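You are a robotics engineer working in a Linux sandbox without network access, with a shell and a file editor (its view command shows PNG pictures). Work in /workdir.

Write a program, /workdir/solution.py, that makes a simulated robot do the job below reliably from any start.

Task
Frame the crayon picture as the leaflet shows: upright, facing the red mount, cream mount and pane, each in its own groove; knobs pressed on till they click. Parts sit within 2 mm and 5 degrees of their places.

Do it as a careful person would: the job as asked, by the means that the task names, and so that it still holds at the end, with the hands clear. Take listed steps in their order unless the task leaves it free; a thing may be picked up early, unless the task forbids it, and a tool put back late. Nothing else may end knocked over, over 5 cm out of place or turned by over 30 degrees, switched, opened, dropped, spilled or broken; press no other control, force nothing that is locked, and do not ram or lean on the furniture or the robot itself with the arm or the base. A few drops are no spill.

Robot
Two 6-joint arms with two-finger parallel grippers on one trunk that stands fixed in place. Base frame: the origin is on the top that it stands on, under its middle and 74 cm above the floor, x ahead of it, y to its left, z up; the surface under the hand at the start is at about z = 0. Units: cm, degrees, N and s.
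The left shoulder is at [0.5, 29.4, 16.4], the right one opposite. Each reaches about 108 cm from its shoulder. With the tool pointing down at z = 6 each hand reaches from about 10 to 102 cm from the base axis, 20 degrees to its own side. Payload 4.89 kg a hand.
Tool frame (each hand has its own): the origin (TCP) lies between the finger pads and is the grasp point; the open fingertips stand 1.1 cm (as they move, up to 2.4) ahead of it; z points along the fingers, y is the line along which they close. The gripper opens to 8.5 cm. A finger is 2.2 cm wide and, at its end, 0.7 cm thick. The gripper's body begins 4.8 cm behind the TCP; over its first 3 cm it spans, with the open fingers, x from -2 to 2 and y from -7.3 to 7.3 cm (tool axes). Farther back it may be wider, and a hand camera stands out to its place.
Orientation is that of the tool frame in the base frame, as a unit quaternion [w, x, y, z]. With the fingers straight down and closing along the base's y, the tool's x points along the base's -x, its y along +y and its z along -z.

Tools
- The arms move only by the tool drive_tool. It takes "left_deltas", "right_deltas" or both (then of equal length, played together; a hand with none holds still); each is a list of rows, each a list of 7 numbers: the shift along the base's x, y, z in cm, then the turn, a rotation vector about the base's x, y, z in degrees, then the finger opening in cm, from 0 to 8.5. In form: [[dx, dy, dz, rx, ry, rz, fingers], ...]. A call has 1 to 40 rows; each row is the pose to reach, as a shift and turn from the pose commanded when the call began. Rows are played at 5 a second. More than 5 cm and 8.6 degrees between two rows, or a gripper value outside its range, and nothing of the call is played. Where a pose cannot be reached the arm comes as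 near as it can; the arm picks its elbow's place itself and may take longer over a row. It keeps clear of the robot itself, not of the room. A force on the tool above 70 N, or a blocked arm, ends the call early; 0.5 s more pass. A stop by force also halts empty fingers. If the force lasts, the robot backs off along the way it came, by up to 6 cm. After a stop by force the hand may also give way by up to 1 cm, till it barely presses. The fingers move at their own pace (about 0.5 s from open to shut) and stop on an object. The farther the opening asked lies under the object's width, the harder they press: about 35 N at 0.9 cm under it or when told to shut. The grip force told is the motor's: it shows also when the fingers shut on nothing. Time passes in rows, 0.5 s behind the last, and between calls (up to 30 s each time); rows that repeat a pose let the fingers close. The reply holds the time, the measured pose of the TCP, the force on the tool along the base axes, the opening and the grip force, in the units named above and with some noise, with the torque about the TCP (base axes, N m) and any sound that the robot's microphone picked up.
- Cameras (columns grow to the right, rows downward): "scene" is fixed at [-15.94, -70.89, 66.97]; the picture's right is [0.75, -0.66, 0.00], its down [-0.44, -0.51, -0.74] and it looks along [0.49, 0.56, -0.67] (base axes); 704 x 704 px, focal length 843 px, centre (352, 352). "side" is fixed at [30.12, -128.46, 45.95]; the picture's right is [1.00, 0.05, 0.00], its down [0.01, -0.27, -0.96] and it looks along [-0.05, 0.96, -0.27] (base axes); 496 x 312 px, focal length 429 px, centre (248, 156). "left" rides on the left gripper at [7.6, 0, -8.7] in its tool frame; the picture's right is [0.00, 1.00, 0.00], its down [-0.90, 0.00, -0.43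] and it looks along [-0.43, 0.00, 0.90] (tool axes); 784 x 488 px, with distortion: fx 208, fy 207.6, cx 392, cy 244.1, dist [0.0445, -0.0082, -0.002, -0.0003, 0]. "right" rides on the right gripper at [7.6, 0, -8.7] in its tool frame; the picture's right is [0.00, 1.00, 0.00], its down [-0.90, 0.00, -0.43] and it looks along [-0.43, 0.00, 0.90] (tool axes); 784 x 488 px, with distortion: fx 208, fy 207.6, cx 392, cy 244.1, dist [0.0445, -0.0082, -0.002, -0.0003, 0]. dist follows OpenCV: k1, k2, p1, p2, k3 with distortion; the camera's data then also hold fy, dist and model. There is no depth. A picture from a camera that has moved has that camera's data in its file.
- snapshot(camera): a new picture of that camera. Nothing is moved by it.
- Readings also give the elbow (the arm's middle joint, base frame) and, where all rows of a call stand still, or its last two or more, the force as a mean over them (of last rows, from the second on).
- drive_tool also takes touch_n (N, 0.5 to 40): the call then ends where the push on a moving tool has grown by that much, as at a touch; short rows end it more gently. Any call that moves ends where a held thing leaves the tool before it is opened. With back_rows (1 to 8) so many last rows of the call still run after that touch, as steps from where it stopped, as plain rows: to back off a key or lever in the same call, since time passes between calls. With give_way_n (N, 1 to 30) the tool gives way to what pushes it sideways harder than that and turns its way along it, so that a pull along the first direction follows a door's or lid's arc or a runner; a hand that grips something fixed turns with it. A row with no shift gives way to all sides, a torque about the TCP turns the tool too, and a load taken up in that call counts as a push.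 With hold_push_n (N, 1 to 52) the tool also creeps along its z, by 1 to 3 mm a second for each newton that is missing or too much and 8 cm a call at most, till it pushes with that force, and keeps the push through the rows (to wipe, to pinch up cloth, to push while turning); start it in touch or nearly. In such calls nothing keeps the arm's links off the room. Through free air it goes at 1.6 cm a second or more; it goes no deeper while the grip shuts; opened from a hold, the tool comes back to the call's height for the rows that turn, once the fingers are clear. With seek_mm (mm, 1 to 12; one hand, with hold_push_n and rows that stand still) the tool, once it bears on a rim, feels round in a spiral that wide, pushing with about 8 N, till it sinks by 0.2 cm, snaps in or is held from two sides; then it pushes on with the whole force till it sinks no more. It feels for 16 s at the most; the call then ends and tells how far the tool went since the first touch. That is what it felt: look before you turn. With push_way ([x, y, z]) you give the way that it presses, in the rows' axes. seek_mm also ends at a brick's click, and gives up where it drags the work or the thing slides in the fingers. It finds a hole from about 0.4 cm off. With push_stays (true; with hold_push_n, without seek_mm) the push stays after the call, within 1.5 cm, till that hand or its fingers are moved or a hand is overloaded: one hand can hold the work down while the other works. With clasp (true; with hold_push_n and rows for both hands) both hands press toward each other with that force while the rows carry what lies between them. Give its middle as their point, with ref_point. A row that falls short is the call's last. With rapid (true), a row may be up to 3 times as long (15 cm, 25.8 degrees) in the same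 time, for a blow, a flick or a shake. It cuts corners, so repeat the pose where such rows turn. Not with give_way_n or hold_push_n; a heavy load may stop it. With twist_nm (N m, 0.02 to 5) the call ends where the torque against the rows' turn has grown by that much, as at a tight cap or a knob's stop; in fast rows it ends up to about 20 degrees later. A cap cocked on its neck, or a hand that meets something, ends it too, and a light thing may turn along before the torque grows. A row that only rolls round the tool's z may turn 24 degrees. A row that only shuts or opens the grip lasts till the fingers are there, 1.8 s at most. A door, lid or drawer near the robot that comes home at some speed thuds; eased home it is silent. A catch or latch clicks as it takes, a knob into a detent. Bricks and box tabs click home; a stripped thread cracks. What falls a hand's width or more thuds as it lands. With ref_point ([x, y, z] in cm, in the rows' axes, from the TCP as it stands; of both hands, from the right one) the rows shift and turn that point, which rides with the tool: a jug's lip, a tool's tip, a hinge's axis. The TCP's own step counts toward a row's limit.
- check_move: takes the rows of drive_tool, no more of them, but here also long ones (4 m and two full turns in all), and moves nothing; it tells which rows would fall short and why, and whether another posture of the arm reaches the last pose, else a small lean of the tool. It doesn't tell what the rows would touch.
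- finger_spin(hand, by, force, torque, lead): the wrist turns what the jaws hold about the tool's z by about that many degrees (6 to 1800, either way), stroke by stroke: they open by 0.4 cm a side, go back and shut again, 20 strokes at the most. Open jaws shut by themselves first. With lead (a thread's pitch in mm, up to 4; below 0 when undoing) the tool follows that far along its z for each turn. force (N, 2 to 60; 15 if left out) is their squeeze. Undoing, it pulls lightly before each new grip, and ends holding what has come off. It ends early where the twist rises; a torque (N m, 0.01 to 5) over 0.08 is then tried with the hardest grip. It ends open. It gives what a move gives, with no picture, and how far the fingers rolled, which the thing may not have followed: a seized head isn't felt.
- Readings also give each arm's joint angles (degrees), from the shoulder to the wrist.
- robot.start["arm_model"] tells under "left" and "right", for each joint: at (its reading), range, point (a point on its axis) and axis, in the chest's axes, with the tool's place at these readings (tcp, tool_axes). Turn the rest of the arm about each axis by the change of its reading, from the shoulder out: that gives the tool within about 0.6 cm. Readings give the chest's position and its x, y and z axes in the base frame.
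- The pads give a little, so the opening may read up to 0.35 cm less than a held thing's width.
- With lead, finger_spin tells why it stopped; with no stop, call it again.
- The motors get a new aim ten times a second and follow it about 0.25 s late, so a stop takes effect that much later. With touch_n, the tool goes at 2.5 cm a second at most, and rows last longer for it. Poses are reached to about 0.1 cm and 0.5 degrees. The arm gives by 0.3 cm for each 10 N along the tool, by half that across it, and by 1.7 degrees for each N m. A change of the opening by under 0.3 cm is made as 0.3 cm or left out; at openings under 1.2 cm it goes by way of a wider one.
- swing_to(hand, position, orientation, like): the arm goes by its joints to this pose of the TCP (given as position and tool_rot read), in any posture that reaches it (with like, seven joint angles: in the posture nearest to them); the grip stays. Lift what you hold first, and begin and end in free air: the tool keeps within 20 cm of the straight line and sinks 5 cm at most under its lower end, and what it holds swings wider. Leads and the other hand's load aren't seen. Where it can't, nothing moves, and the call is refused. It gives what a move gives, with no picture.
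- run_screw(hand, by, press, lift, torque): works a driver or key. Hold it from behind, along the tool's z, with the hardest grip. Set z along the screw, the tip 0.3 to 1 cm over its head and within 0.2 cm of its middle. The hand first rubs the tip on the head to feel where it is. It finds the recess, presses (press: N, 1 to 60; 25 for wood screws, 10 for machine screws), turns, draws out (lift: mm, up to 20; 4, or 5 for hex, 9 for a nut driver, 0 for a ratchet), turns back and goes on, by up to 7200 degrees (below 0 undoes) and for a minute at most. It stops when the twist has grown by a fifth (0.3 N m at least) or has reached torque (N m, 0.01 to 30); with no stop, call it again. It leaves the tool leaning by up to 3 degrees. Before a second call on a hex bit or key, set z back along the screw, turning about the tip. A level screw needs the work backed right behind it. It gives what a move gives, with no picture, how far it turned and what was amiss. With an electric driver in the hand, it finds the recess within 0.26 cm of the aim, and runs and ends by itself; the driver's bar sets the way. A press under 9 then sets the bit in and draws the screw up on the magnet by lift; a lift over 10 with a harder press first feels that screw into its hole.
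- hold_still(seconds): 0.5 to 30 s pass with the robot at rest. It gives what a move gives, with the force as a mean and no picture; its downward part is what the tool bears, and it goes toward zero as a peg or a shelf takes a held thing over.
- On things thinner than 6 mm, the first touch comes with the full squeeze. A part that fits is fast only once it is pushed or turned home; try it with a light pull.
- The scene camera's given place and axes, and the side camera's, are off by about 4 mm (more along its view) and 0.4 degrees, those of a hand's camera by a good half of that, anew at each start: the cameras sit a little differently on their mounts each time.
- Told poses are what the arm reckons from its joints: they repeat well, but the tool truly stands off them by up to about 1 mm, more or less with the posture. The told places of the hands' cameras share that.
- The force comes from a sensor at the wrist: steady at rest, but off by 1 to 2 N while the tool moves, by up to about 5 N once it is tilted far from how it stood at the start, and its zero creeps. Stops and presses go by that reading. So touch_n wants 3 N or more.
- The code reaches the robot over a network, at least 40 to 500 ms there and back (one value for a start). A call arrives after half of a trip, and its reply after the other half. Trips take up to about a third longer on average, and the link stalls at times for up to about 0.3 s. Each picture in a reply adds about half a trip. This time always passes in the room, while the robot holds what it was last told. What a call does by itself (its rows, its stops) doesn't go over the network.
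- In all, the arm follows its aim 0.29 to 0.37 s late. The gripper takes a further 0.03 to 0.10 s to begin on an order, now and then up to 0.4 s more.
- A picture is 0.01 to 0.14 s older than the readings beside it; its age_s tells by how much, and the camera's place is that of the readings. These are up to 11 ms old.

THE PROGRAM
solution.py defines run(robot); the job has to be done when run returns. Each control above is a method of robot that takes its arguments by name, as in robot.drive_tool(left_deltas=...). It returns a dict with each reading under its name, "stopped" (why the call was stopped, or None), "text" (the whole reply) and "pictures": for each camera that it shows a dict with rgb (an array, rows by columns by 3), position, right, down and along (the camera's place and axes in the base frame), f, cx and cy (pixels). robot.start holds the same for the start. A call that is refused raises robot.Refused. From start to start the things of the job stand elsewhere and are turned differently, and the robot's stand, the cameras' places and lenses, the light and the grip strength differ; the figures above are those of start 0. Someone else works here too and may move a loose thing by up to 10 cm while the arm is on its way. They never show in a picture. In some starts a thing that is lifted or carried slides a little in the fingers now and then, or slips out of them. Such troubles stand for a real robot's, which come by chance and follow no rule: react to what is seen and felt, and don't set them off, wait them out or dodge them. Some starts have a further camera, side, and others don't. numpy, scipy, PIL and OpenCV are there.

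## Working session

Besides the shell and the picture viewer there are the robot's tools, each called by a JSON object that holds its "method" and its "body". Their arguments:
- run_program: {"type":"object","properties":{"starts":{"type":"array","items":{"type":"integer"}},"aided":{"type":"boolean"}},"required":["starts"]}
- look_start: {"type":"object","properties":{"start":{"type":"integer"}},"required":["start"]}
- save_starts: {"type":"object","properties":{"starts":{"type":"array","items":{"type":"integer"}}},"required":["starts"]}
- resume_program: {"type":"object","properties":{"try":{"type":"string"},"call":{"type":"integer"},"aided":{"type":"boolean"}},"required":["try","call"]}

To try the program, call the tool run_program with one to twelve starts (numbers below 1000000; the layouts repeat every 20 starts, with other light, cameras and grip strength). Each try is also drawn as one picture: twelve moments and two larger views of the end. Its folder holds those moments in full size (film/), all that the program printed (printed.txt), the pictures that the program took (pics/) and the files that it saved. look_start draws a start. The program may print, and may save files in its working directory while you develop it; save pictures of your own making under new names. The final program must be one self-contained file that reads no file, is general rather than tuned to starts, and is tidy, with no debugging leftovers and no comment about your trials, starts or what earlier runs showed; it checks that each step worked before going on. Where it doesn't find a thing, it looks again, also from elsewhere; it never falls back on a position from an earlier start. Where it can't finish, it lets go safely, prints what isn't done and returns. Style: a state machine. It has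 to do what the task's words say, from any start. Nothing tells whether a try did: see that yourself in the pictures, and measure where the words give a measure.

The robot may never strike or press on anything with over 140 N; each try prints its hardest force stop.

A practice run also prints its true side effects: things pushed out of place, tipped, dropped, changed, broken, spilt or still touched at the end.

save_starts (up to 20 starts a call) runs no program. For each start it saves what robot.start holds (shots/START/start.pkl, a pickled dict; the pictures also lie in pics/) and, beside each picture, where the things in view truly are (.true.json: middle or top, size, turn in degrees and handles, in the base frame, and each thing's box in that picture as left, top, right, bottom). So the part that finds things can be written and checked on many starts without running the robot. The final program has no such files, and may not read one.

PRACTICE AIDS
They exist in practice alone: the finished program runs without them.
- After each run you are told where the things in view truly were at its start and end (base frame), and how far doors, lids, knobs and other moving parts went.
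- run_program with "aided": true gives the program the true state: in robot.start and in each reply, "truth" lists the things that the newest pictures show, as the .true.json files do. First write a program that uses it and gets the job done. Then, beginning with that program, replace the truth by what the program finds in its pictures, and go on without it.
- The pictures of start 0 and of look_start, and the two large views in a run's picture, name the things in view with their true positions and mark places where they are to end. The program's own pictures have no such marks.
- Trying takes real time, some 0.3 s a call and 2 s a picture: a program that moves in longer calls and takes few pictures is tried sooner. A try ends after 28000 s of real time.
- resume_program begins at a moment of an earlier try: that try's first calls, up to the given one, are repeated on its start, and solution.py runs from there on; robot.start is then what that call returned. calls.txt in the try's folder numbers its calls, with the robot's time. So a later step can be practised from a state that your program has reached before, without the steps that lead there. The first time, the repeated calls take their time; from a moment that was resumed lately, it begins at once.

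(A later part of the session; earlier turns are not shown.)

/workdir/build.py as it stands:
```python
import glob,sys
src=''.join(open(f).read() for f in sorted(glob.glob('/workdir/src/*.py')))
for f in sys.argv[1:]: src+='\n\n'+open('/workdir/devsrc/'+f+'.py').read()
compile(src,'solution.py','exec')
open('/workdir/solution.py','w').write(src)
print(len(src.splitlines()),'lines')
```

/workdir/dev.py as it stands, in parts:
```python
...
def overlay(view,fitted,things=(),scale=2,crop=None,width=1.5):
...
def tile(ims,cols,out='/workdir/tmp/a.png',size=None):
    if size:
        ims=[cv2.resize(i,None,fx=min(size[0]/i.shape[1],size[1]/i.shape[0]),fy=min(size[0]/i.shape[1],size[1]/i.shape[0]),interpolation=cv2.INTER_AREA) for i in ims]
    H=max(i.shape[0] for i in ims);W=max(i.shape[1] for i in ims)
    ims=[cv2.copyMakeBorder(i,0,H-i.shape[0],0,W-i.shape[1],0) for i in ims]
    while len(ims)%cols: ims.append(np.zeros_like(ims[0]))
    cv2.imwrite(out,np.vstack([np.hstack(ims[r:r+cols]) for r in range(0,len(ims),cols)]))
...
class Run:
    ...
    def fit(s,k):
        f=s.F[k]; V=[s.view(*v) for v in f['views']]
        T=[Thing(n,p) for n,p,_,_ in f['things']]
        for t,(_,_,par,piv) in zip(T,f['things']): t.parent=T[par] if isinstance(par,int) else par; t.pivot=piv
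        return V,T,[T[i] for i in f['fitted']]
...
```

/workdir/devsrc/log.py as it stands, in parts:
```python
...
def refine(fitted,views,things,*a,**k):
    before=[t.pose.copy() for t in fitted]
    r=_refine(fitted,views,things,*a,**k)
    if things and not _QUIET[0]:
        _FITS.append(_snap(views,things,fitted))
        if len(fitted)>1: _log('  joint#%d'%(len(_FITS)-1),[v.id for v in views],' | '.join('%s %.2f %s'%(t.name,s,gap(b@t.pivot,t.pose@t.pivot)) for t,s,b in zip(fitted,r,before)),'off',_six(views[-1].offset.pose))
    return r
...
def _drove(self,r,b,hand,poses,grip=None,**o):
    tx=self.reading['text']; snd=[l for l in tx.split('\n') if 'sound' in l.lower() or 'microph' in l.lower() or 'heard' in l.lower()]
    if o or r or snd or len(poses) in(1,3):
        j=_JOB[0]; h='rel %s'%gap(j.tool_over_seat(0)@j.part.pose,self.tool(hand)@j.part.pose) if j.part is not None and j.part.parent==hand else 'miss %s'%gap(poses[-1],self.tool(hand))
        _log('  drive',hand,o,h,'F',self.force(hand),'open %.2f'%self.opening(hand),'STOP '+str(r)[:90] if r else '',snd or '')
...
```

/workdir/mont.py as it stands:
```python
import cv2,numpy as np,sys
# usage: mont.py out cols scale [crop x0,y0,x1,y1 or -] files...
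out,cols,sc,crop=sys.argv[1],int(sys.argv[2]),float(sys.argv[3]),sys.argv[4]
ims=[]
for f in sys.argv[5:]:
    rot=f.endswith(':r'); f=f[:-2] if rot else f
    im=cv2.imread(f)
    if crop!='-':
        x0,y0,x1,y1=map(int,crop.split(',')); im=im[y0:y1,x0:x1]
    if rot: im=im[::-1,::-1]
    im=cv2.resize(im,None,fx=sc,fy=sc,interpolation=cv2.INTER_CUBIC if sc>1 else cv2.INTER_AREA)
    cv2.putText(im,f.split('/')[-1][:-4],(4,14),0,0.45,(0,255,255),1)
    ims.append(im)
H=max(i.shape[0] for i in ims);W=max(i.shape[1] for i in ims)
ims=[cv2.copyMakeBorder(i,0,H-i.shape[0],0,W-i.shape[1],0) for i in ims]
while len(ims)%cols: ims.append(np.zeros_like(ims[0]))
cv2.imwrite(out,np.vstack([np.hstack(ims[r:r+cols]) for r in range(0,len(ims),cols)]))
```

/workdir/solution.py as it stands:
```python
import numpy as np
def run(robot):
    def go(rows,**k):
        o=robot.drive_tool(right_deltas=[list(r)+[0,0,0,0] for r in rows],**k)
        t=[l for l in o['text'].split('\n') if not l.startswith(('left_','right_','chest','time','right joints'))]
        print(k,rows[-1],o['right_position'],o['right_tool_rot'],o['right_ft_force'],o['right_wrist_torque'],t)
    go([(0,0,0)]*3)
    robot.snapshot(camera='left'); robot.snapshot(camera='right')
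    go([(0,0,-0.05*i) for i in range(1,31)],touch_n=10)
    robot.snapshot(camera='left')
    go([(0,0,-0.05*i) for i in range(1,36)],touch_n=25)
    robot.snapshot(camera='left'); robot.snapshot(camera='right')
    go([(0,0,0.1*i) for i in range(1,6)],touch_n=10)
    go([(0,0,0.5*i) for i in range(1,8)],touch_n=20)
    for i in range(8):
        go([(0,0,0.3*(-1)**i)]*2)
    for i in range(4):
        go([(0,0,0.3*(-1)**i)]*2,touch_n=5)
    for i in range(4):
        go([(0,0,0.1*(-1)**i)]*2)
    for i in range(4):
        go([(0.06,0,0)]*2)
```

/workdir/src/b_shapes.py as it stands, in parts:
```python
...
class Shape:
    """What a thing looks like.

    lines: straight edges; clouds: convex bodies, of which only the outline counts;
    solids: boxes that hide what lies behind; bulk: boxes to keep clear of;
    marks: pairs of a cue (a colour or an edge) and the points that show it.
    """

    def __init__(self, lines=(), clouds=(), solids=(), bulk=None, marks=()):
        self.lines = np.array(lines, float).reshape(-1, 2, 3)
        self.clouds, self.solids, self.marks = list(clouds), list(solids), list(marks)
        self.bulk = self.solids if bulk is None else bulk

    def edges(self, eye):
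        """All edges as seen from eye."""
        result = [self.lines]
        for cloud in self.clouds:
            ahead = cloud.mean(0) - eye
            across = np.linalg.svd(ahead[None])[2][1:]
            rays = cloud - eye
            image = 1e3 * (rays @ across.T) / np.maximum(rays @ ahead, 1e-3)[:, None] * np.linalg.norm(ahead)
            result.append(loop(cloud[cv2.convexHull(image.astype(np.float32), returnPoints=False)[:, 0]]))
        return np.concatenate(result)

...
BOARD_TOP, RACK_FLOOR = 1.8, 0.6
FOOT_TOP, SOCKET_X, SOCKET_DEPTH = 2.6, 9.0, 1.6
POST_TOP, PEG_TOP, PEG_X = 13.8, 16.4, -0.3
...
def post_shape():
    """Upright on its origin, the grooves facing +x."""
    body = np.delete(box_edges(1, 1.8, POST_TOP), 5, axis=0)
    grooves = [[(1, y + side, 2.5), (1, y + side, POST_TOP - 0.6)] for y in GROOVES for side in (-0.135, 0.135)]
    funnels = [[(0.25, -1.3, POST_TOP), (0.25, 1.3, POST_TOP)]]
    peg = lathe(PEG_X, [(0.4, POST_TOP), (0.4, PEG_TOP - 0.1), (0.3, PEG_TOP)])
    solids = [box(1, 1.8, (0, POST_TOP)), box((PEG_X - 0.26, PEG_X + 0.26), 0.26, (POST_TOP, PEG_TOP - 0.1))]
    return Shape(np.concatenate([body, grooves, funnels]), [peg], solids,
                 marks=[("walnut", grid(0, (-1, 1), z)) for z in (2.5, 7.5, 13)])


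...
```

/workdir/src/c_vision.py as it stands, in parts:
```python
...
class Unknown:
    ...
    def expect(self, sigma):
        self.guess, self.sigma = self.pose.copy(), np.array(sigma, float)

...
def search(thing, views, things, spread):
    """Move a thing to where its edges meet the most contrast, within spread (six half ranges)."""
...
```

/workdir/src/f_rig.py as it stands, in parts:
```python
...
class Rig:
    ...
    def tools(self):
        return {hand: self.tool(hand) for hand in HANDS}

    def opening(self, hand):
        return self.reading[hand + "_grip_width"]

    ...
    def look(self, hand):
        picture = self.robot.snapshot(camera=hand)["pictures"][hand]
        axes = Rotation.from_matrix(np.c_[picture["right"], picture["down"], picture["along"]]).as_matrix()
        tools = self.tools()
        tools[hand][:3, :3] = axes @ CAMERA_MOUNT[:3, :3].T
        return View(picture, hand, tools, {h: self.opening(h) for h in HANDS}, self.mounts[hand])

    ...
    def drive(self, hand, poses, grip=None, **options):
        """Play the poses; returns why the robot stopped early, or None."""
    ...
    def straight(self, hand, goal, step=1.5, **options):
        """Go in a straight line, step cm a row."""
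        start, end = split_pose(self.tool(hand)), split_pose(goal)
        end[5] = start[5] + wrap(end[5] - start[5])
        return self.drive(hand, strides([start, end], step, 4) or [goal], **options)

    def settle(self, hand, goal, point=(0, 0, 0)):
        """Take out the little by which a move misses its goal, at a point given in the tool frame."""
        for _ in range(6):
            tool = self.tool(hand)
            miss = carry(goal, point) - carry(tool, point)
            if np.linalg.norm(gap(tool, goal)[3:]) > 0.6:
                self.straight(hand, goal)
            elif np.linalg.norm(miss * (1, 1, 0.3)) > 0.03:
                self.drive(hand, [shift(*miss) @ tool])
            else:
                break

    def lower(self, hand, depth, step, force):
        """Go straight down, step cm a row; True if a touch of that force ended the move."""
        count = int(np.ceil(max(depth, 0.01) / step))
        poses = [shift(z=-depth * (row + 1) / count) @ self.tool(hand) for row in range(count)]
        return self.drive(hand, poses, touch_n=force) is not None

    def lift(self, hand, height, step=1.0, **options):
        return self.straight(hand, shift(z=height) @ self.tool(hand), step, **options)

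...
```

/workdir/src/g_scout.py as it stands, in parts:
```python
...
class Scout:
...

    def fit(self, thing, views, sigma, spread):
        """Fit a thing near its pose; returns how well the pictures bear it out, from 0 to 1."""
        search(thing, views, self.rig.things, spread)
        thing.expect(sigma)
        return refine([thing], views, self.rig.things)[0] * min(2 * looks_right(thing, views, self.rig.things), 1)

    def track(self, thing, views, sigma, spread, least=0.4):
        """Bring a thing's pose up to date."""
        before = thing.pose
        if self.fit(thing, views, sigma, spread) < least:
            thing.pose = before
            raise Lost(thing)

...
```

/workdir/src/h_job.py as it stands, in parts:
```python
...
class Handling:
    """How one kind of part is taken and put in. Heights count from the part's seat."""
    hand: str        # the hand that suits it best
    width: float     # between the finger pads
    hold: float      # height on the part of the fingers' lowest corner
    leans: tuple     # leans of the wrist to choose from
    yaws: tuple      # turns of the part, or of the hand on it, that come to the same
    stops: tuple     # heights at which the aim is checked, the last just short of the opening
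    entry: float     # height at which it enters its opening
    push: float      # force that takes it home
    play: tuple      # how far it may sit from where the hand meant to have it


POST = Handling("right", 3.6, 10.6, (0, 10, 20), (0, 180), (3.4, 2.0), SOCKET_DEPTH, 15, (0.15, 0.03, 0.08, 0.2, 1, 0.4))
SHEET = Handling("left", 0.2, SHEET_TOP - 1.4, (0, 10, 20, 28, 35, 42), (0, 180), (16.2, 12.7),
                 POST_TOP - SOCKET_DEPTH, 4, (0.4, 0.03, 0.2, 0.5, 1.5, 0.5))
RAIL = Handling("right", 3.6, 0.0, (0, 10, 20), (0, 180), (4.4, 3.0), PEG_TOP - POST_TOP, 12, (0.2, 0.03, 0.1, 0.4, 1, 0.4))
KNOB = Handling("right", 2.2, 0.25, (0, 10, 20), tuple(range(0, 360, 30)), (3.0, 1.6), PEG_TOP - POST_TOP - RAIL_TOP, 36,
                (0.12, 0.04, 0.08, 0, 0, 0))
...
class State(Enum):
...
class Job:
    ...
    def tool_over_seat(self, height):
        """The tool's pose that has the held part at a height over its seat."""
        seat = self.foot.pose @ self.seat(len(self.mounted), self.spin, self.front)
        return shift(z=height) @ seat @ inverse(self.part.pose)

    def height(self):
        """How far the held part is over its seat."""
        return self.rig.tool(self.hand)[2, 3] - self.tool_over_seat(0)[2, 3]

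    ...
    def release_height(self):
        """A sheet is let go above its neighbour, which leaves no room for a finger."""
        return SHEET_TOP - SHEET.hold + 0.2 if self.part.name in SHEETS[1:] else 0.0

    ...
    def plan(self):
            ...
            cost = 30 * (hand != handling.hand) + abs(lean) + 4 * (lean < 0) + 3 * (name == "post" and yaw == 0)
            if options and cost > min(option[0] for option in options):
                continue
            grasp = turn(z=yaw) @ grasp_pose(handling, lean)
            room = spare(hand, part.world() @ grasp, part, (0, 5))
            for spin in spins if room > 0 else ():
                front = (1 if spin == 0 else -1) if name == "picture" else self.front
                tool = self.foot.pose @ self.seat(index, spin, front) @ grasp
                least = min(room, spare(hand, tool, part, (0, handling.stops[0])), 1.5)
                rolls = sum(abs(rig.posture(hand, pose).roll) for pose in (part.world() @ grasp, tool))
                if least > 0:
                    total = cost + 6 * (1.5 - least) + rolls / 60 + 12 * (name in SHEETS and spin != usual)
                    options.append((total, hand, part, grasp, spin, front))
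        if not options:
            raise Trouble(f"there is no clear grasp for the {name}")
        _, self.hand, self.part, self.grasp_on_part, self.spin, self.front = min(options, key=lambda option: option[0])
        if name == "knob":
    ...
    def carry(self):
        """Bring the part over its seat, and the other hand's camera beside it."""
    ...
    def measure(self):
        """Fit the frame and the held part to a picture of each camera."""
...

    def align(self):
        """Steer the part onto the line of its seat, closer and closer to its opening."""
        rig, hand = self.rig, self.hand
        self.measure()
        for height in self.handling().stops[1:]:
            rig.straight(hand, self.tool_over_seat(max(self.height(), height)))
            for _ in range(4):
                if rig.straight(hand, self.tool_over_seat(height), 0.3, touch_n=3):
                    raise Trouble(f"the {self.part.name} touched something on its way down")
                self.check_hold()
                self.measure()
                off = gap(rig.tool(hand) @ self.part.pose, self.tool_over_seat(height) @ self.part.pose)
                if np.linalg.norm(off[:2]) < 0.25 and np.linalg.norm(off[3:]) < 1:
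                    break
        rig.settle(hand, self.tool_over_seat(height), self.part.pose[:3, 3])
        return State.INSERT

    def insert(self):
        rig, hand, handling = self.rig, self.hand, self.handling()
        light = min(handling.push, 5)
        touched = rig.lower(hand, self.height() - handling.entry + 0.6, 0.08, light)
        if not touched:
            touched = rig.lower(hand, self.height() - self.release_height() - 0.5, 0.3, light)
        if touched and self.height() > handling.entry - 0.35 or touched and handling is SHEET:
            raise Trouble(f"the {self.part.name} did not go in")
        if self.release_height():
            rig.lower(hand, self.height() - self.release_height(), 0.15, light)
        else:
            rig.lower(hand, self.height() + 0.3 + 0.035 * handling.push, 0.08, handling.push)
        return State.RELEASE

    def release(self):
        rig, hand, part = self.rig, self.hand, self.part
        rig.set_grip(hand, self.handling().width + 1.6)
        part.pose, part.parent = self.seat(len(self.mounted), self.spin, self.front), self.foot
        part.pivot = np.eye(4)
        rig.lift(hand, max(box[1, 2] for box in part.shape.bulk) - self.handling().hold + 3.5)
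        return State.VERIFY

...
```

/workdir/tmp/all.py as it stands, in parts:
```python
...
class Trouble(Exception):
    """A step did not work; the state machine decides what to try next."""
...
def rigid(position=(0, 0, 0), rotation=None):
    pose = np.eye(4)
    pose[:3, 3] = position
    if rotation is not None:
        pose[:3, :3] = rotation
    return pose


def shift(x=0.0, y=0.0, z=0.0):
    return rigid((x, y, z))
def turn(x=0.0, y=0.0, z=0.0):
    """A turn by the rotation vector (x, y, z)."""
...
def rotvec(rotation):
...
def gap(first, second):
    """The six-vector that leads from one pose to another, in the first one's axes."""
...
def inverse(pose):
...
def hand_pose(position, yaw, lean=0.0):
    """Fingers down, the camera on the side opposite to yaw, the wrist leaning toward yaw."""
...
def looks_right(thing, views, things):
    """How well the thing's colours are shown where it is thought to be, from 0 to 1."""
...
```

{"method": "resume_program", "body": {"try": "009_start21", "call": 64}}

```text
start 21: the program ran to its end; ended at 175 s after 30 calls; force stops 0; side effects: frame post0 is still touched; picture: runs/010_start21/film.png
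truly, at the start (base frame, cm): slate frame foot middle [31.3, 2.1, 1.3], turned -24.0 degrees; grooved frame post middle [40.8, -33.3, 8.8], turned -95.0 degrees; grooved frame post middle [40.2, -40.8, 8.8], turned -95.0 degrees; frame top rail middle [35.4, -25.9, 3.3], turned -5.0 degrees; mounted crayon picture middle [30.1, 28.8, 6.7], turned -81.0 degrees; red window mount middle [42.4, 30.7, 6.6], turned -81.0 degrees; cream window mount middle [24.0, 27.8, 6.6], turned -81.0 degrees; acrylic pane middle [36.2, 29.7, 6.6], turned -81.0 degrees; brass frame knob middle [28.9, -32.3, 2.7], turned -95.0 degrees; brass frame knob middle [28.2, -39.8, 2.7], turned -95.0 degrees; picture frame leaflet middle [62.6, 1.7, 13.3], turned -91.0 degrees; sheet board middle [34.1, 29.4, 0.9], turned -81.0 degrees; frame parts board middle [34.8, -33.8, 1.6], turned -95.0 degrees
truly, at the end (base frame, cm): slate frame foot middle [31.3, 2.1, 1.3], turned -24.0 degrees; grooved frame post middle [39.8, -1.5, 12.9], turned 157.0 degrees; grooved frame post middle [40.2, -40.8, 8.8], turned -95.0 degrees; frame top rail middle [35.4, -25.9, 3.3], turned -5.0 degrees; mounted crayon picture middle [30.1, 28.8, 6.7], turned -81.0 degrees; red window mount middle [42.4, 30.7, 6.6], turned -81.0 degrees; cream window mount middle [24.0, 27.8, 6.6], turned -81.0 degrees; acrylic pane middle [36.2, 29.7, 6.6], turned -81.0 degrees; brass frame knob middle [28.9, -32.3, 2.7], turned -95.0 degrees; brass frame knob middle [28.2, -39.8, 2.7], turned -95.0 degrees; picture frame leaflet middle [62.6, 1.7, 13.3], turned -91.0 degrees; sheet board middle [34.1, 29.4, 0.9], turned -81.0 degrees; frame parts board middle [34.8, -33.8, 1.6], turned -95.0 degrees
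, -1.75) [39.59, -1.5, 14.1] [0.007, 0.205, 0.979, -0.001] [-1.1, -1.8, 12.5] [-0.1, 0.22, 0.0] []
{'touch_n': 10} (0, 0, 0.5) [39.59, -1.51, 14.11] [0.008, 0.205, 0.979, 0.0] [-0.3, 0.0, 0.6] [-0.04, 0.08, 0.0] []
{'touch_n': 20} (0, 0, 3.5) [39.56, -1.53, 17.59] [0.008, 0.205, 0.979, 0.001] [0.4, -0.3, -1.0] [0.01, 0.06, -0.01] []
{} (0, 0, 0.3) [39.56, -1.55, 17.89] [0.008, 0.205, 0.979, 0.001] [0.0, 0.0, -0.9] [0.0, 0.01, -0.01] []
{} (0, 0, -0.3) [39.55, -1.55, 17.65] [0.008, 0.205, 0.979, 0.001] [0.1, 0.1, -0.4] [-0.01, 0.02, 0.0] []
{} (0, 0, 0.3) [39.55, -1.55, 17.89] [0.008, 0.205, 0.979, 0.001] [0.3, 0.1, -1.0] [-0.02, 0.06, -0.01] []
{} (0, 0, -0.3) [39.57, -1.56, 17.64] [0.008, 0.205, 0.979, 0.001] [0.2, 0.1, -0.7] [0.0, 0.03, 0.0] []
{} (0, 0, 0.3) [39.6, -1.55, 17.92] [0.008, 0.205, 0.979, 0.001] [0.4, 0.1, -1.1] [-0.03, 0.07, -0.01] []
{} (0, 0, -0.3) [39.57, -1.53, 17.55] [0.008, 0.205, 0.979, 0.001] [0.3, 0.0, -0.5] [-0.01, 0.05, 0.0] []
{} (0, 0, 0.3) [39.58, -1.54, 17.94] [0.008, 0.205, 0.979, 0.001] [0.2, -0.1, -1.1] [0.01, 0.03, -0.01] []
{} (0, 0, -0.3) [39.57, -1.55, 17.62] [0.008, 0.205, 0.979, 0.001] [0.2, 0.0, -0.7] [0.0, 0.02, 0.01] []
{'touch_n': 5} (0, 0, 0.3) [39.58, -1.53, 17.88] [0.008, 0.205, 0.979, 0.001] [0.1, 0.0, -1.0] [0.0, 0.02, 0.0] []
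{'touch_n': 5} (0, 0, -0.3) [39.59, -1.53, 17.6] [0.008, 0.205, 0.979, 0.001] [0.1, -0.2, -0.5] [0.03, 0.02, 0.0] []
{'touch_n': 5} (0, 0, 0.3) [39.58, -1.52, 17.91] [0.008, 0.205, 0.979, 0.001] [0.2, -0.4, -0.8] [0.05, 0.03, -0.01] []
{'touch_n': 5} (0, 0, -0.3) [39.57, -1.54, 17.64] [0.008, 0.205, 0.979, 0.001] [0.5, 0.1, -1.0] [-0.02, 0.08, 0.01] []
{} (0, 0, 0.1) [39.58, -1.53, 17.71] [0.008, 0.205, 0.979, 0.001] [0.2, -0.1, -0.9] [0.01, 0.04, 0.01] []
{} (0, 0, -0.1) [39.58, -1.54, 17.59] [0.008, 0.205, 0.979, 0.001] [0.2, -0.2, -0.9] [0.04, 0.03, -0.01] []
{} (0, 0, 0.1) [39.6, -1.52, 17.69] [0.008, 0.205, 0.979, 0.001] [0.1, 0.0, -0.8] [0.01, 0.02, 0.0] []
{} (0, 0, -0.1) [39.6, -1.52, 17.66] [0.008, 0.205, 0.979, 0.001] [0.2, -0.1, -0.9] [0.01, 0.03, 0.0] []
{} (0.06, 0, 0) [39.6, -1.52, 17.64] [0.008, 0.205, 0.979, 0.001] [0.0, 0.0, -0.9] [0.01, 0.01, -0.01] []
{} (0.06, 0, 0) [39.69, -1.52, 17.62] [0.008, 0.205, 0.979, 0.001] [0.0, 0.3, -1.1] [-0.04, 0.0, 0.01] []
{} (0.06, 0, 0) [39.69, -1.52, 17.62] [0.008, 0.205, 0.979, 0.001] [-0.1, 0.2, -1.1] [-0.03, -0.01, 0.0] []
{} (0.06, 0, 0) [39.82, -1.53, 17.59] [0.008, 0.205, 0.979, 0.001] [0.0, 0.1, -0.7] [-0.02, 0.01, 0.01] []
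```

```bash
cd /workdir; head -4 runs/010_start21/printed.txt; ls runs/010_start21/pics | grep png; python3 mont.py tmp/a.png 3 3 260,100,430,230 runs/010_start21/pics/0*_left.png
```

```text
{} (0, 0, 0) [39.54, -1.47, 15.41] [0.007, 0.205, 0.979, 0.0] [-1.0, -0.3, 0.3] [0.06, 0.07, -0.01] []
{'touch_n': 10} (0, 0, -1.5) [39.54, -1.51, 15.31] [0.007, 0.205, 0.979, 0.0] [-0.1, -0.5, -1.3] [-0.01, 0.15, -0.03] ["stopped in row 12 (right hand): the force on the tool changed by as much as was asked; the commanded pose now lies on the row's line, as far along as the tool got"]
{'touch_n': 25} (0, 0, -1.75) [39.59, -1.5, 14.1] [0.007, 0.205, 0.979, -0.001] [-1.1, -1.8, 12.5] [-0.1, 0.22, 0.0] []
{'touch_n': 10} (0, 0, 0.5) [39.59, -1.51, 14.11] [0.008, 0.205, 0.979, 0.0] [-0.3, 0.0, 0.6] [-0.04, 0.08, 0.0] []
086_left.png
087_right.png
089_left.png
092_left.png
093_right.png
```

View /workdir/tmp/a.png

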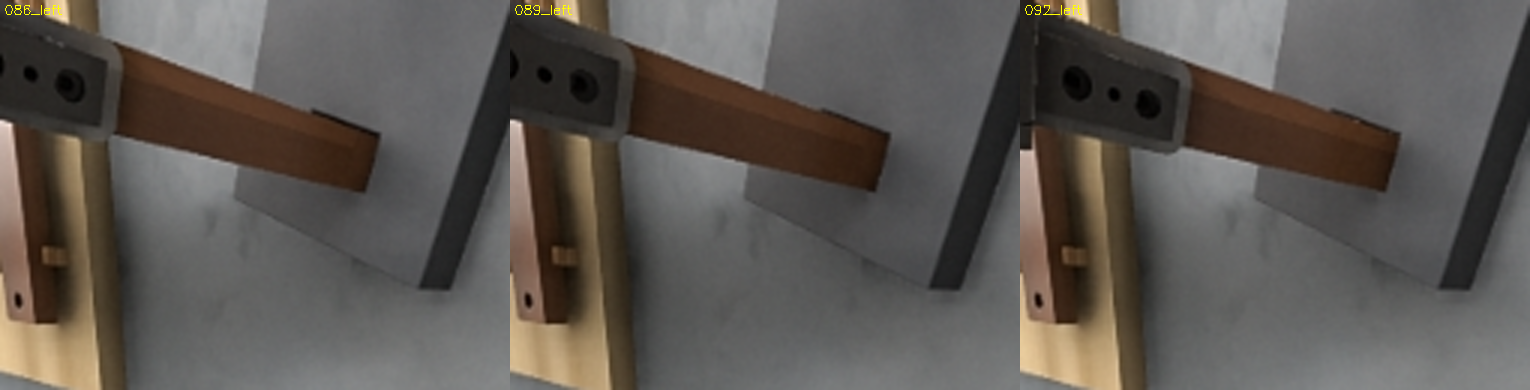

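```bash
cd /workdir; cat > t4.py <<'E'
exec(open('dev.py').read())
r=Run('009_start21')
ims=[]
for k in (12,15):
    V,T,Fi=r.fit(k)
    foot,post=Fi
    nominal=inverse(hand_pose((0,0,12.9),180))
    print(k,gap(nominal@post.pivot,post.pose@post.pivot))
    ims+=[overlay(V[0],[],T,4,(340,170,450,350)),overlay(V[1],Fi,T,4,(170,60,420,240))]
tile(ims,2)
E
python3 t4.py
```

```text
12 [ 0.03   0.023  0.008  0.082 -0.036  0.191]
15 [-0.021  0.019 -0.078  0.129 -1.002  0.081]
```

View /workdir/tmp/a.png

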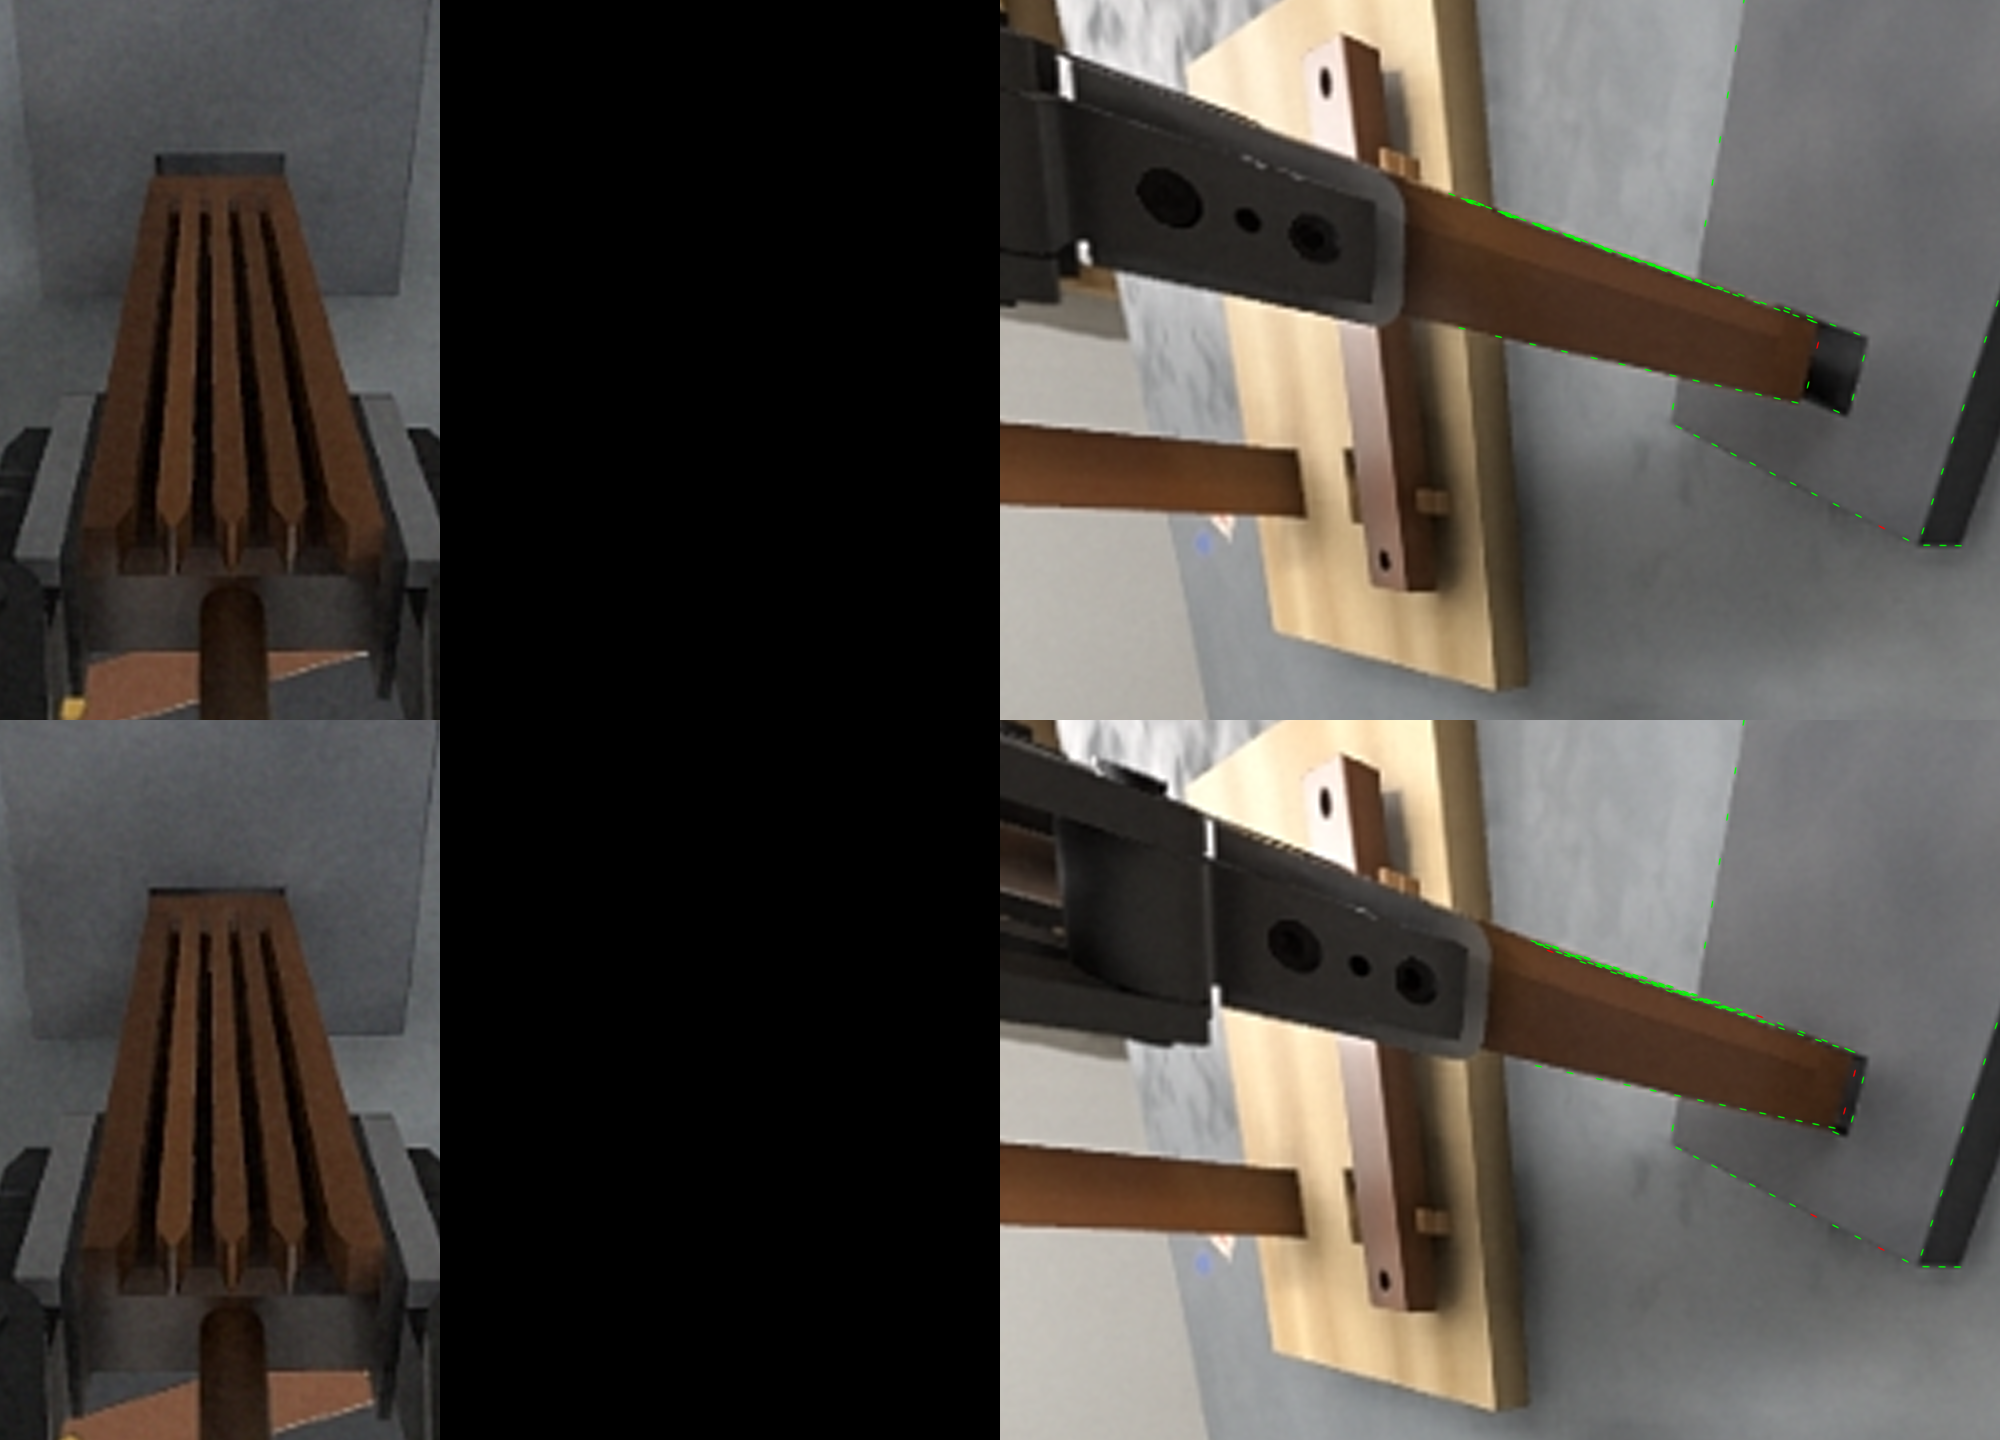

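```bash
cd /workdir; cat > devsrc/probe.py <<'E'
np.set_printoptions(precision=3,suppress=True,linewidth=200)
def run(robot):
    rig=Rig(robot); h='right'; rig.grips[h]=0
    f=open('log.txt','w')
    rig.lift(h,6)
    def meas(): return rig.look(h).tools[h]
    C=meas(); rng=np.random.default_rng(0)
    def go(d,n=1):
        nonlocal C
        d=np.array(d,float)
        rig.reading=robot.drive_tool(right_deltas=[list(d*(i+1)/n)+[0] for i in range(n)]+[list(d)+[0]])
        C=rigid(C[:3,3]+d[:3],turn(*d[3:])[:3,:3]@C[:3,:3]); M=meas()
        print(d,n,'err',M[:3,3]-C[:3,3],rotvec(M[:3,:3]@C[:3,:3].T),file=f)
    for i in range(5): go((0,0,0,0.15,0,0))
    for i in range(3): go((0,0,0,0,0.3,0))
    for i in range(4): go((0,0,0,*rng.normal(0,1.5,3)),2)
    for i in range(3): go((0,0,1*(-1)**i,0,0,0),3)
    for i in range(4): go((0,0,1*(-1)**i,0.1,0,0),3)
    for i in range(4): go((0.03,0,1*(-1)**i,0,0,0),3)
    for i in range(4): go((*rng.normal(0,1,3)*(1,1,0),0,0,0),3)
    for i in range(4): go((0,0,0,0,0,20*(-1)**i),4)
    for i in range(4): go((0,0,4*(-1)**i,0,0,0),12)
E
python3 build.py probe
```

```text
1457 lines
```

{"method": "resume_program", "body": {"try": "009_start21", "call": 64}}

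```text
start 21: the program ran to its end; ended at 213 s after 72 calls; force stops 0; side effects: frame post0 is still touched; picture: runs/011_start21/film.png
truly, at the start (base frame, cm): slate frame foot middle [31.3, 2.1, 1.3], turned -24.0 degrees; grooved frame post middle [40.8, -33.3, 8.8], turned -95.0 degrees; grooved frame post middle [40.2, -40.8, 8.8], turned -95.0 degrees; frame top rail middle [35.4, -25.9, 3.3], turned -5.0 degrees; mounted crayon picture middle [30.1, 28.8, 6.7], turned -81.0 degrees; red window mount middle [42.4, 30.7, 6.6], turned -81.0 degrees; cream window mount middle [24.0, 27.8, 6.6], turned -81.0 degrees; acrylic pane middle [36.2, 29.7, 6.6], turned -81.0 degrees; brass frame knob middle [28.9, -32.3, 2.7], turned -95.0 degrees; brass frame knob middle [28.2, -39.8, 2.7], turned -95.0 degrees; picture frame leaflet middle [62.6, 1.7, 13.3], turned -91.0 degrees; sheet board middle [34.1, 29.4, 0.9], turned -81.0 degrees; frame parts board middle [34.8, -33.8, 1.6], turned -95.0 degrees
truly, at the end (base frame, cm): slate frame foot middle [31.3, 2.1, 1.3], turned -24.0 degrees; grooved frame post middle [38.4, -1.8, 17.7], turned 157.0 degrees; grooved frame post middle [40.2, -40.8, 8.8], turned -95.0 degrees; frame top rail middle [35.4, -25.9, 3.3], turned -5.0 degrees; mounted crayon picture middle [30.1, 28.8, 6.7], turned -81.0 degrees; red window mount middle [42.4, 30.7, 6.6], turned -81.0 degrees; cream window mount middle [24.0, 27.8, 6.6], turned -81.0 degrees; acrylic pane middle [36.2, 29.7, 6.6], turned -81.0 degrees; brass frame knob middle [28.9, -32.3, 2.7], turned -95.0 degrees; brass frame knob middle [28.2, -39.8, 2.7], turned -95.0 degrees; picture frame leaflet middle [62.6, 1.7, 13.3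], turned -91.0 degrees; sheet board middle [34.1, 29.4, 0.9], turned -81.0 degrees; frame parts board middle [34.8, -33.8, 1.6], turned -95.0 degrees
```

```bash
cd /workdir; cat runs/011_start21/log.txt
```

```text
[0.   0.   0.   0.15 0.   0.  ] 1 err [ 0.    0.   -0.01] [-0.15  0.    0.  ]
[0.   0.   0.   0.15 0.   0.  ] 1 err [ 0.   -0.02 -0.03] [ 0.188 -0.034  0.009]
[0.   0.   0.   0.15 0.   0.  ] 1 err [ 0.   -0.01 -0.03] [ 0.032 -0.03   0.01 ]
[0.   0.   0.   0.15 0.   0.  ] 1 err [ 0.   -0.01 -0.03] [-0.118 -0.03   0.01 ]
[0.   0.   0.   0.15 0.   0.  ] 1 err [ 0.   -0.01 -0.03] [-0.268 -0.03   0.01 ]
[0.  0.  0.  0.  0.3 0. ] 1 err [ 0.02 -0.02  0.01] [ 0.264  0.154 -0.002]
[0.  0.  0.  0.  0.3 0. ] 1 err [ 0.01 -0.02  0.01] [ 0.263 -0.151 -0.   ]
[0.  0.  0.  0.  0.3 0. ] 1 err [ 0.03 -0.02 -0.01] [ 0.287  0.035 -0.007]
[ 0.     0.     0.     0.189 -0.198  0.961] 2 err [ 0.03 -0.02 -0.03] [0.104 0.231 0.131]
[ 0.     0.     0.     0.157 -0.804  0.542] 2 err [ 0.   -0.01  0.02] [-0.079  0.163  0.212]
[ 0.     0.     0.     1.956  1.421 -1.056] 2 err [0.02 0.04 0.02] [ 0.003 -0.03   0.164]
[ 0.     0.     0.    -1.898 -0.935  0.062] 2 err [ 0.   -0.04  0.  ] [ 0.233 -0.057  0.081]
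[0. 0. 1. 0. 0. 0.] 3 err [ 0.   -0.02 -0.01] [ 0.25  -0.051  0.082]
[ 0.  0. -1.  0.  0.  0.] 3 err [0.02 0.   0.02] [ 0.232 -0.063  0.094]
[0. 0. 1. 0. 0. 0.] 3 err [ 0.04  0.01 -0.01] [ 0.226 -0.051  0.077]
[0.  0.  1.  0.1 0.  0. ] 3 err [ 0.02 -0.01  0.02] [ 0.122 -0.057  0.076]
[ 0.   0.  -1.   0.1  0.   0. ] 3 err [0.05 0.   0.07] [ 0.033 -0.046  0.088]
[0.  0.  1.  0.1 0.  0. ] 3 err [ 0.06 -0.01  0.01] [-0.045 -0.054  0.083]
[ 0.   0.  -1.   0.1  0.   0. ] 3 err [ 0.04 -0.01  0.09] [-0.17  -0.053  0.09 ]
[0.03 0.   1.   0.   0.   0.  ] 3 err [0.03 0.   0.04] [-0.18  -0.039  0.089]
[ 0.03  0.   -1.    0.    0.    0.  ] 3 err [-0.    0.    0.04] [-0.175 -0.043  0.068]
[0.03 0.   1.   0.   0.   0.  ] 3 err [-0.04 -0.01  0.  ] [-0.181 -0.045  0.07 ]
[ 0.03  0.   -1.    0.    0.    0.  ] 3 err [0.05 0.   0.03] [-0.157 -0.056  0.093]
[-2.325 -0.219 -0.     0.     0.     0.   ] 3 err [ 0.075  0.019 -0.01 ] [-0.08   0.338  0.076]
[-0.732 -0.544 -0.     0.     0.     0.   ] 3 err [0.047 0.033 0.   ] [-0.074  0.331  0.066]
[ 0.412  1.043 -0.     0.     0.     0.   ] 3 err [0.016 0.011 0.03 ] [-0.077  0.332  0.095]
[ 1.366 -0.665  0.     0.     0.     0.   ] 3 err [ 0.019  0.036 -0.03 ] [-0.101  0.352  0.092]
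[ 0.  0.  0.  0.  0. 20.] 4 err [0.039 0.036 0.   ] [-0.136  0.236  0.22 ]
[  0.   0.   0.   0.   0. -20.] 4 err [0.009 0.046 0.03 ] [-0.086  0.307  0.21 ]
[ 0.  0.  0.  0.  0. 20.] 4 err [0.039 0.036 0.02 ] [-0.154  0.219  0.099]
[  0.   0.   0.   0.   0. -20.] 4 err [0.019 0.036 0.04 ] [-0.113  0.334  0.515]
[0. 0. 4. 0. 0. 0.] 12 err [ 0.009 -0.004  0.01 ] [-0.086  0.283  0.031]
[ 0.  0. -4.  0.  0.  0.] 12 err [-0.001 -0.014  0.03 ] [-0.091  0.306  0.048]
[0. 0. 4. 0. 0. 0.] 12 err [ 0.019 -0.014  0.05 ] [-0.071  0.281  0.017]
[ 0.  0. -4.  0.  0.  0.] 12 err [0.039 0.026 0.   ] [-0.081  0.293  0.018]
```

```bash
cd /workdir; python3 - <<'E'
p='src/f_rig.py'; s=open(p).read()
i=s.index('    def settle('); j=s.index('    def lower(')
s=s[:i]+'''    def settle(self, hand, goal, point=(0, 0, 0)):
        """Take out the little by which a move misses its goal, at a point given in the tool frame."""
        for _ in range(6):
            tool = self.tool(hand)
            miss = carry(goal, point) - carry(tool, point)
            if np.abs(gap(tool, goal)[3:]).max() > 0.5:
                self.straight(hand, goal)
            elif np.abs(miss * (1, 1, 0.4)).max() > 0.05:
                self.drive(hand, [shift(*0.7 * miss) @ tool])
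            else:
                break

'''+s[j:]
open(p,'w').write(s)

p='src/b_shapes.py'; s=open(p).read()
s=s.replace("FOOT_TOP, SOCKET_X, SOCKET_DEPTH = 2.6, 9.0, 1.6","FOOT_TOP, SOCKET_X, SOCKET_DEPTH = 2.6, 9.0, 1.4")
s=s.replace('''    lines: straight edges; clouds: convex bodies, of which only the outline counts;
''','''    lines: straight edges; details: edges on the +x face, which blur together when seen from aside;
    clouds: convex bodies, of which only the outline counts;
''')
s=s.replace('''bulk=None, marks=()):
        self.lines = np.array(lines, float).reshape(-1, 2, 3)
''','''bulk=None, marks=(), details=()):
        self.lines, self.details = (np.array(part, float).reshape(-1, 2, 3) for part in (lines, details))
''')
s=s.replace('''        result = [self.lines]
''','''        result = [self.lines] + [self.details] * bool(eye[0] > 1 + 0.7 * abs(eye[1]))
''')
s=s.replace('''    return Shape(np.concatenate([body, grooves, funnels]), [peg], solids,
''','''    return Shape(np.concatenate([body, funnels]), [peg], solids, details=grooves,
''')
open(p,'w').write(s)

p='src/g_scout.py'; s=open(p).read()
i=s.index('    def fit('); j=s.index('    def track(')
s=s[:i]+'''    def fit(self, thing, views, sigma, spread):
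        """Fit a thing where it was or, if clearly better, within spread; returns a score from 0 to 1."""
        things, starts, fits = self.rig.things, [thing.pose], []
        search(thing, views, things, spread)
        for start, bonus in zip(starts + [thing.pose], (0.04, 0)):
            thing.pose = start
            thing.expect(sigma)
            fits.append((refine([thing], views, things)[0] + bonus, thing.pose, start))
        _, thing.pose, thing.guess = max(fits, key=lambda fit: fit[0])
        return refine([thing], views, things, (0.8,))[0] * min(2 * looks_right(thing, views, things), 1)

'''+s[j:]
open(p,'w').write(s)

p='src/h_job.py'; s=open(p).read()
s=s.replace("    stops: tuple     # heights at which the aim is checked, the last just short of the opening\n","    hover: float     # height at which it is measured and aimed\n")
s=s.replace("(3.4, 2.0)","3.2").replace("(16.2, 12.7)","16.4").replace("(4.4, 3.0)","4.4").replace("(3.0, 1.6)","3.0").replace("handling.stops[0]","handling.hover")
i=s.index('    def align('); j=s.index('    def release(')
s=s[:i]+'''    def align(self):
        """Steer the part onto the line of its seat, and down that line to just short of its opening."""
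        rig, hand, handling = self.rig, self.hand, self.handling()
        for _ in range(4):
            self.measure()
            goal = self.tool_over_seat(handling.hover)
            off = gap(rig.tool(hand) @ self.part.pose, goal @ self.part.pose)
            if np.linalg.norm(off[:3]) < 0.4 and np.linalg.norm(off[3:]) < 1.2:
                break
            rig.straight(hand, goal)
        rig.settle(hand, goal, self.part.pose[:3, 3])
        goal = self.tool_over_seat(handling.entry + 0.4)
        if rig.lower(hand, self.height() - handling.entry - 0.4, 0.25, 3):
            raise Trouble(f"the {self.part.name} touched something on its way down")
        rig.settle(hand, goal, self.part.pose[:3, 3])
        return State.INSERT

    def insert(self):
        rig, hand, handling = self.rig, self.hand, self.handling()
        light = min(handling.push, 12)
        touched = rig.lower(hand, self.height() - handling.entry + 0.9, 0.08, light)
        if not touched and handling is not KNOB:
            touched = rig.lower(hand, self.height() - self.release_height() - 0.3, 0.3, light)
        if touched and self.height() > handling.entry - 0.35 or touched and handling is SHEET:
            raise Trouble(f"the {self.part.name} did not go in")
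        if self.release_height():
            rig.lower(hand, self.height() - self.release_height(), 0.15, light)
        else:
            rig.lower(hand, self.height() + 0.3 + 0.045 * handling.push, 0.08, handling.push)
        return State.RELEASE

'''+s[j:]
open(p,'w').write(s)
p='devsrc/log.py'; s=open(p).read()
s=s.replace("if o or r or snd or len(poses) in(1,3):","if o or r or snd or len(poses)==3 and grip is not None:")
open(p,'w').write(s)
E
python3 build.py log
```

```text
1513 lines
```

{"method": "run_program", "body": {"starts": [21], "aided": true}}

```text
start 21: the program ran to its end; ended at 395 s after 168 calls; force stops 0; side effects: none; picture: runs/012_start21/film.png
truly, at the start (base frame, cm): slate frame foot middle [31.3, 2.1, 1.3], turned -24.0 degrees; grooved frame post middle [40.8, -33.3, 8.8], turned -95.0 degrees; grooved frame post middle [40.2, -40.8, 8.8], turned -95.0 degrees; frame top rail middle [35.4, -25.9, 3.3], turned -5.0 degrees; mounted crayon picture middle [30.1, 28.8, 6.7], turned -81.0 degrees; red window mount middle [42.4, 30.7, 6.6], turned -81.0 degrees; cream window mount middle [24.0, 27.8, 6.6], turned -81.0 degrees; acrylic pane middle [36.2, 29.7, 6.6], turned -81.0 degrees; brass frame knob middle [28.9, -32.3, 2.7], turned -95.0 degrees; brass frame knob middle [28.2, -39.8, 2.7], turned -95.0 degrees; picture frame leaflet middle [62.6, 1.7, 13.3], turned -91.0 degrees; sheet board middle [34.1, 29.4, 0.9], turned -81.0 degrees; frame parts board middle [34.8, -33.8, 1.6], turned -95.0 degrees
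truly, at the end (base frame, cm): slate frame foot middle [31.3, 2.1, 1.3], turned -24.0 degrees; grooved frame post middle [39.5, -1.5, 9.4], turned 157.0 degrees; grooved frame post middle [23.0, 5.7, 9.4], turned -24.0 degrees; frame top rail middle [35.4, -25.9, 3.3], turned -5.0 degrees; mounted crayon picture middle [31.6, 3.1, 8.7], turned -23.0 degrees; red window mount middle [31.4, 2.4, 8.7], turned -24.0 degrees; cream window mount middle [31.1, 1.8, 8.7], turned -24.0 degrees; acrylic pane middle [36.2, 29.7, 6.6], turned -81.0 degrees; brass frame knob middle [28.9, -32.3, 2.7], turned -95.0 degrees; brass frame knob middle [28.2, -39.8, 2.7], turned -95.0 degrees; frame parts board middle [34.8, -33.8, 1.6], turned -95.0 degrees; sheet board middle [34.1, 29.4, 0.9], turned -81.0 degrees
plan: there is no clear grasp for the pane
mounted 5
```

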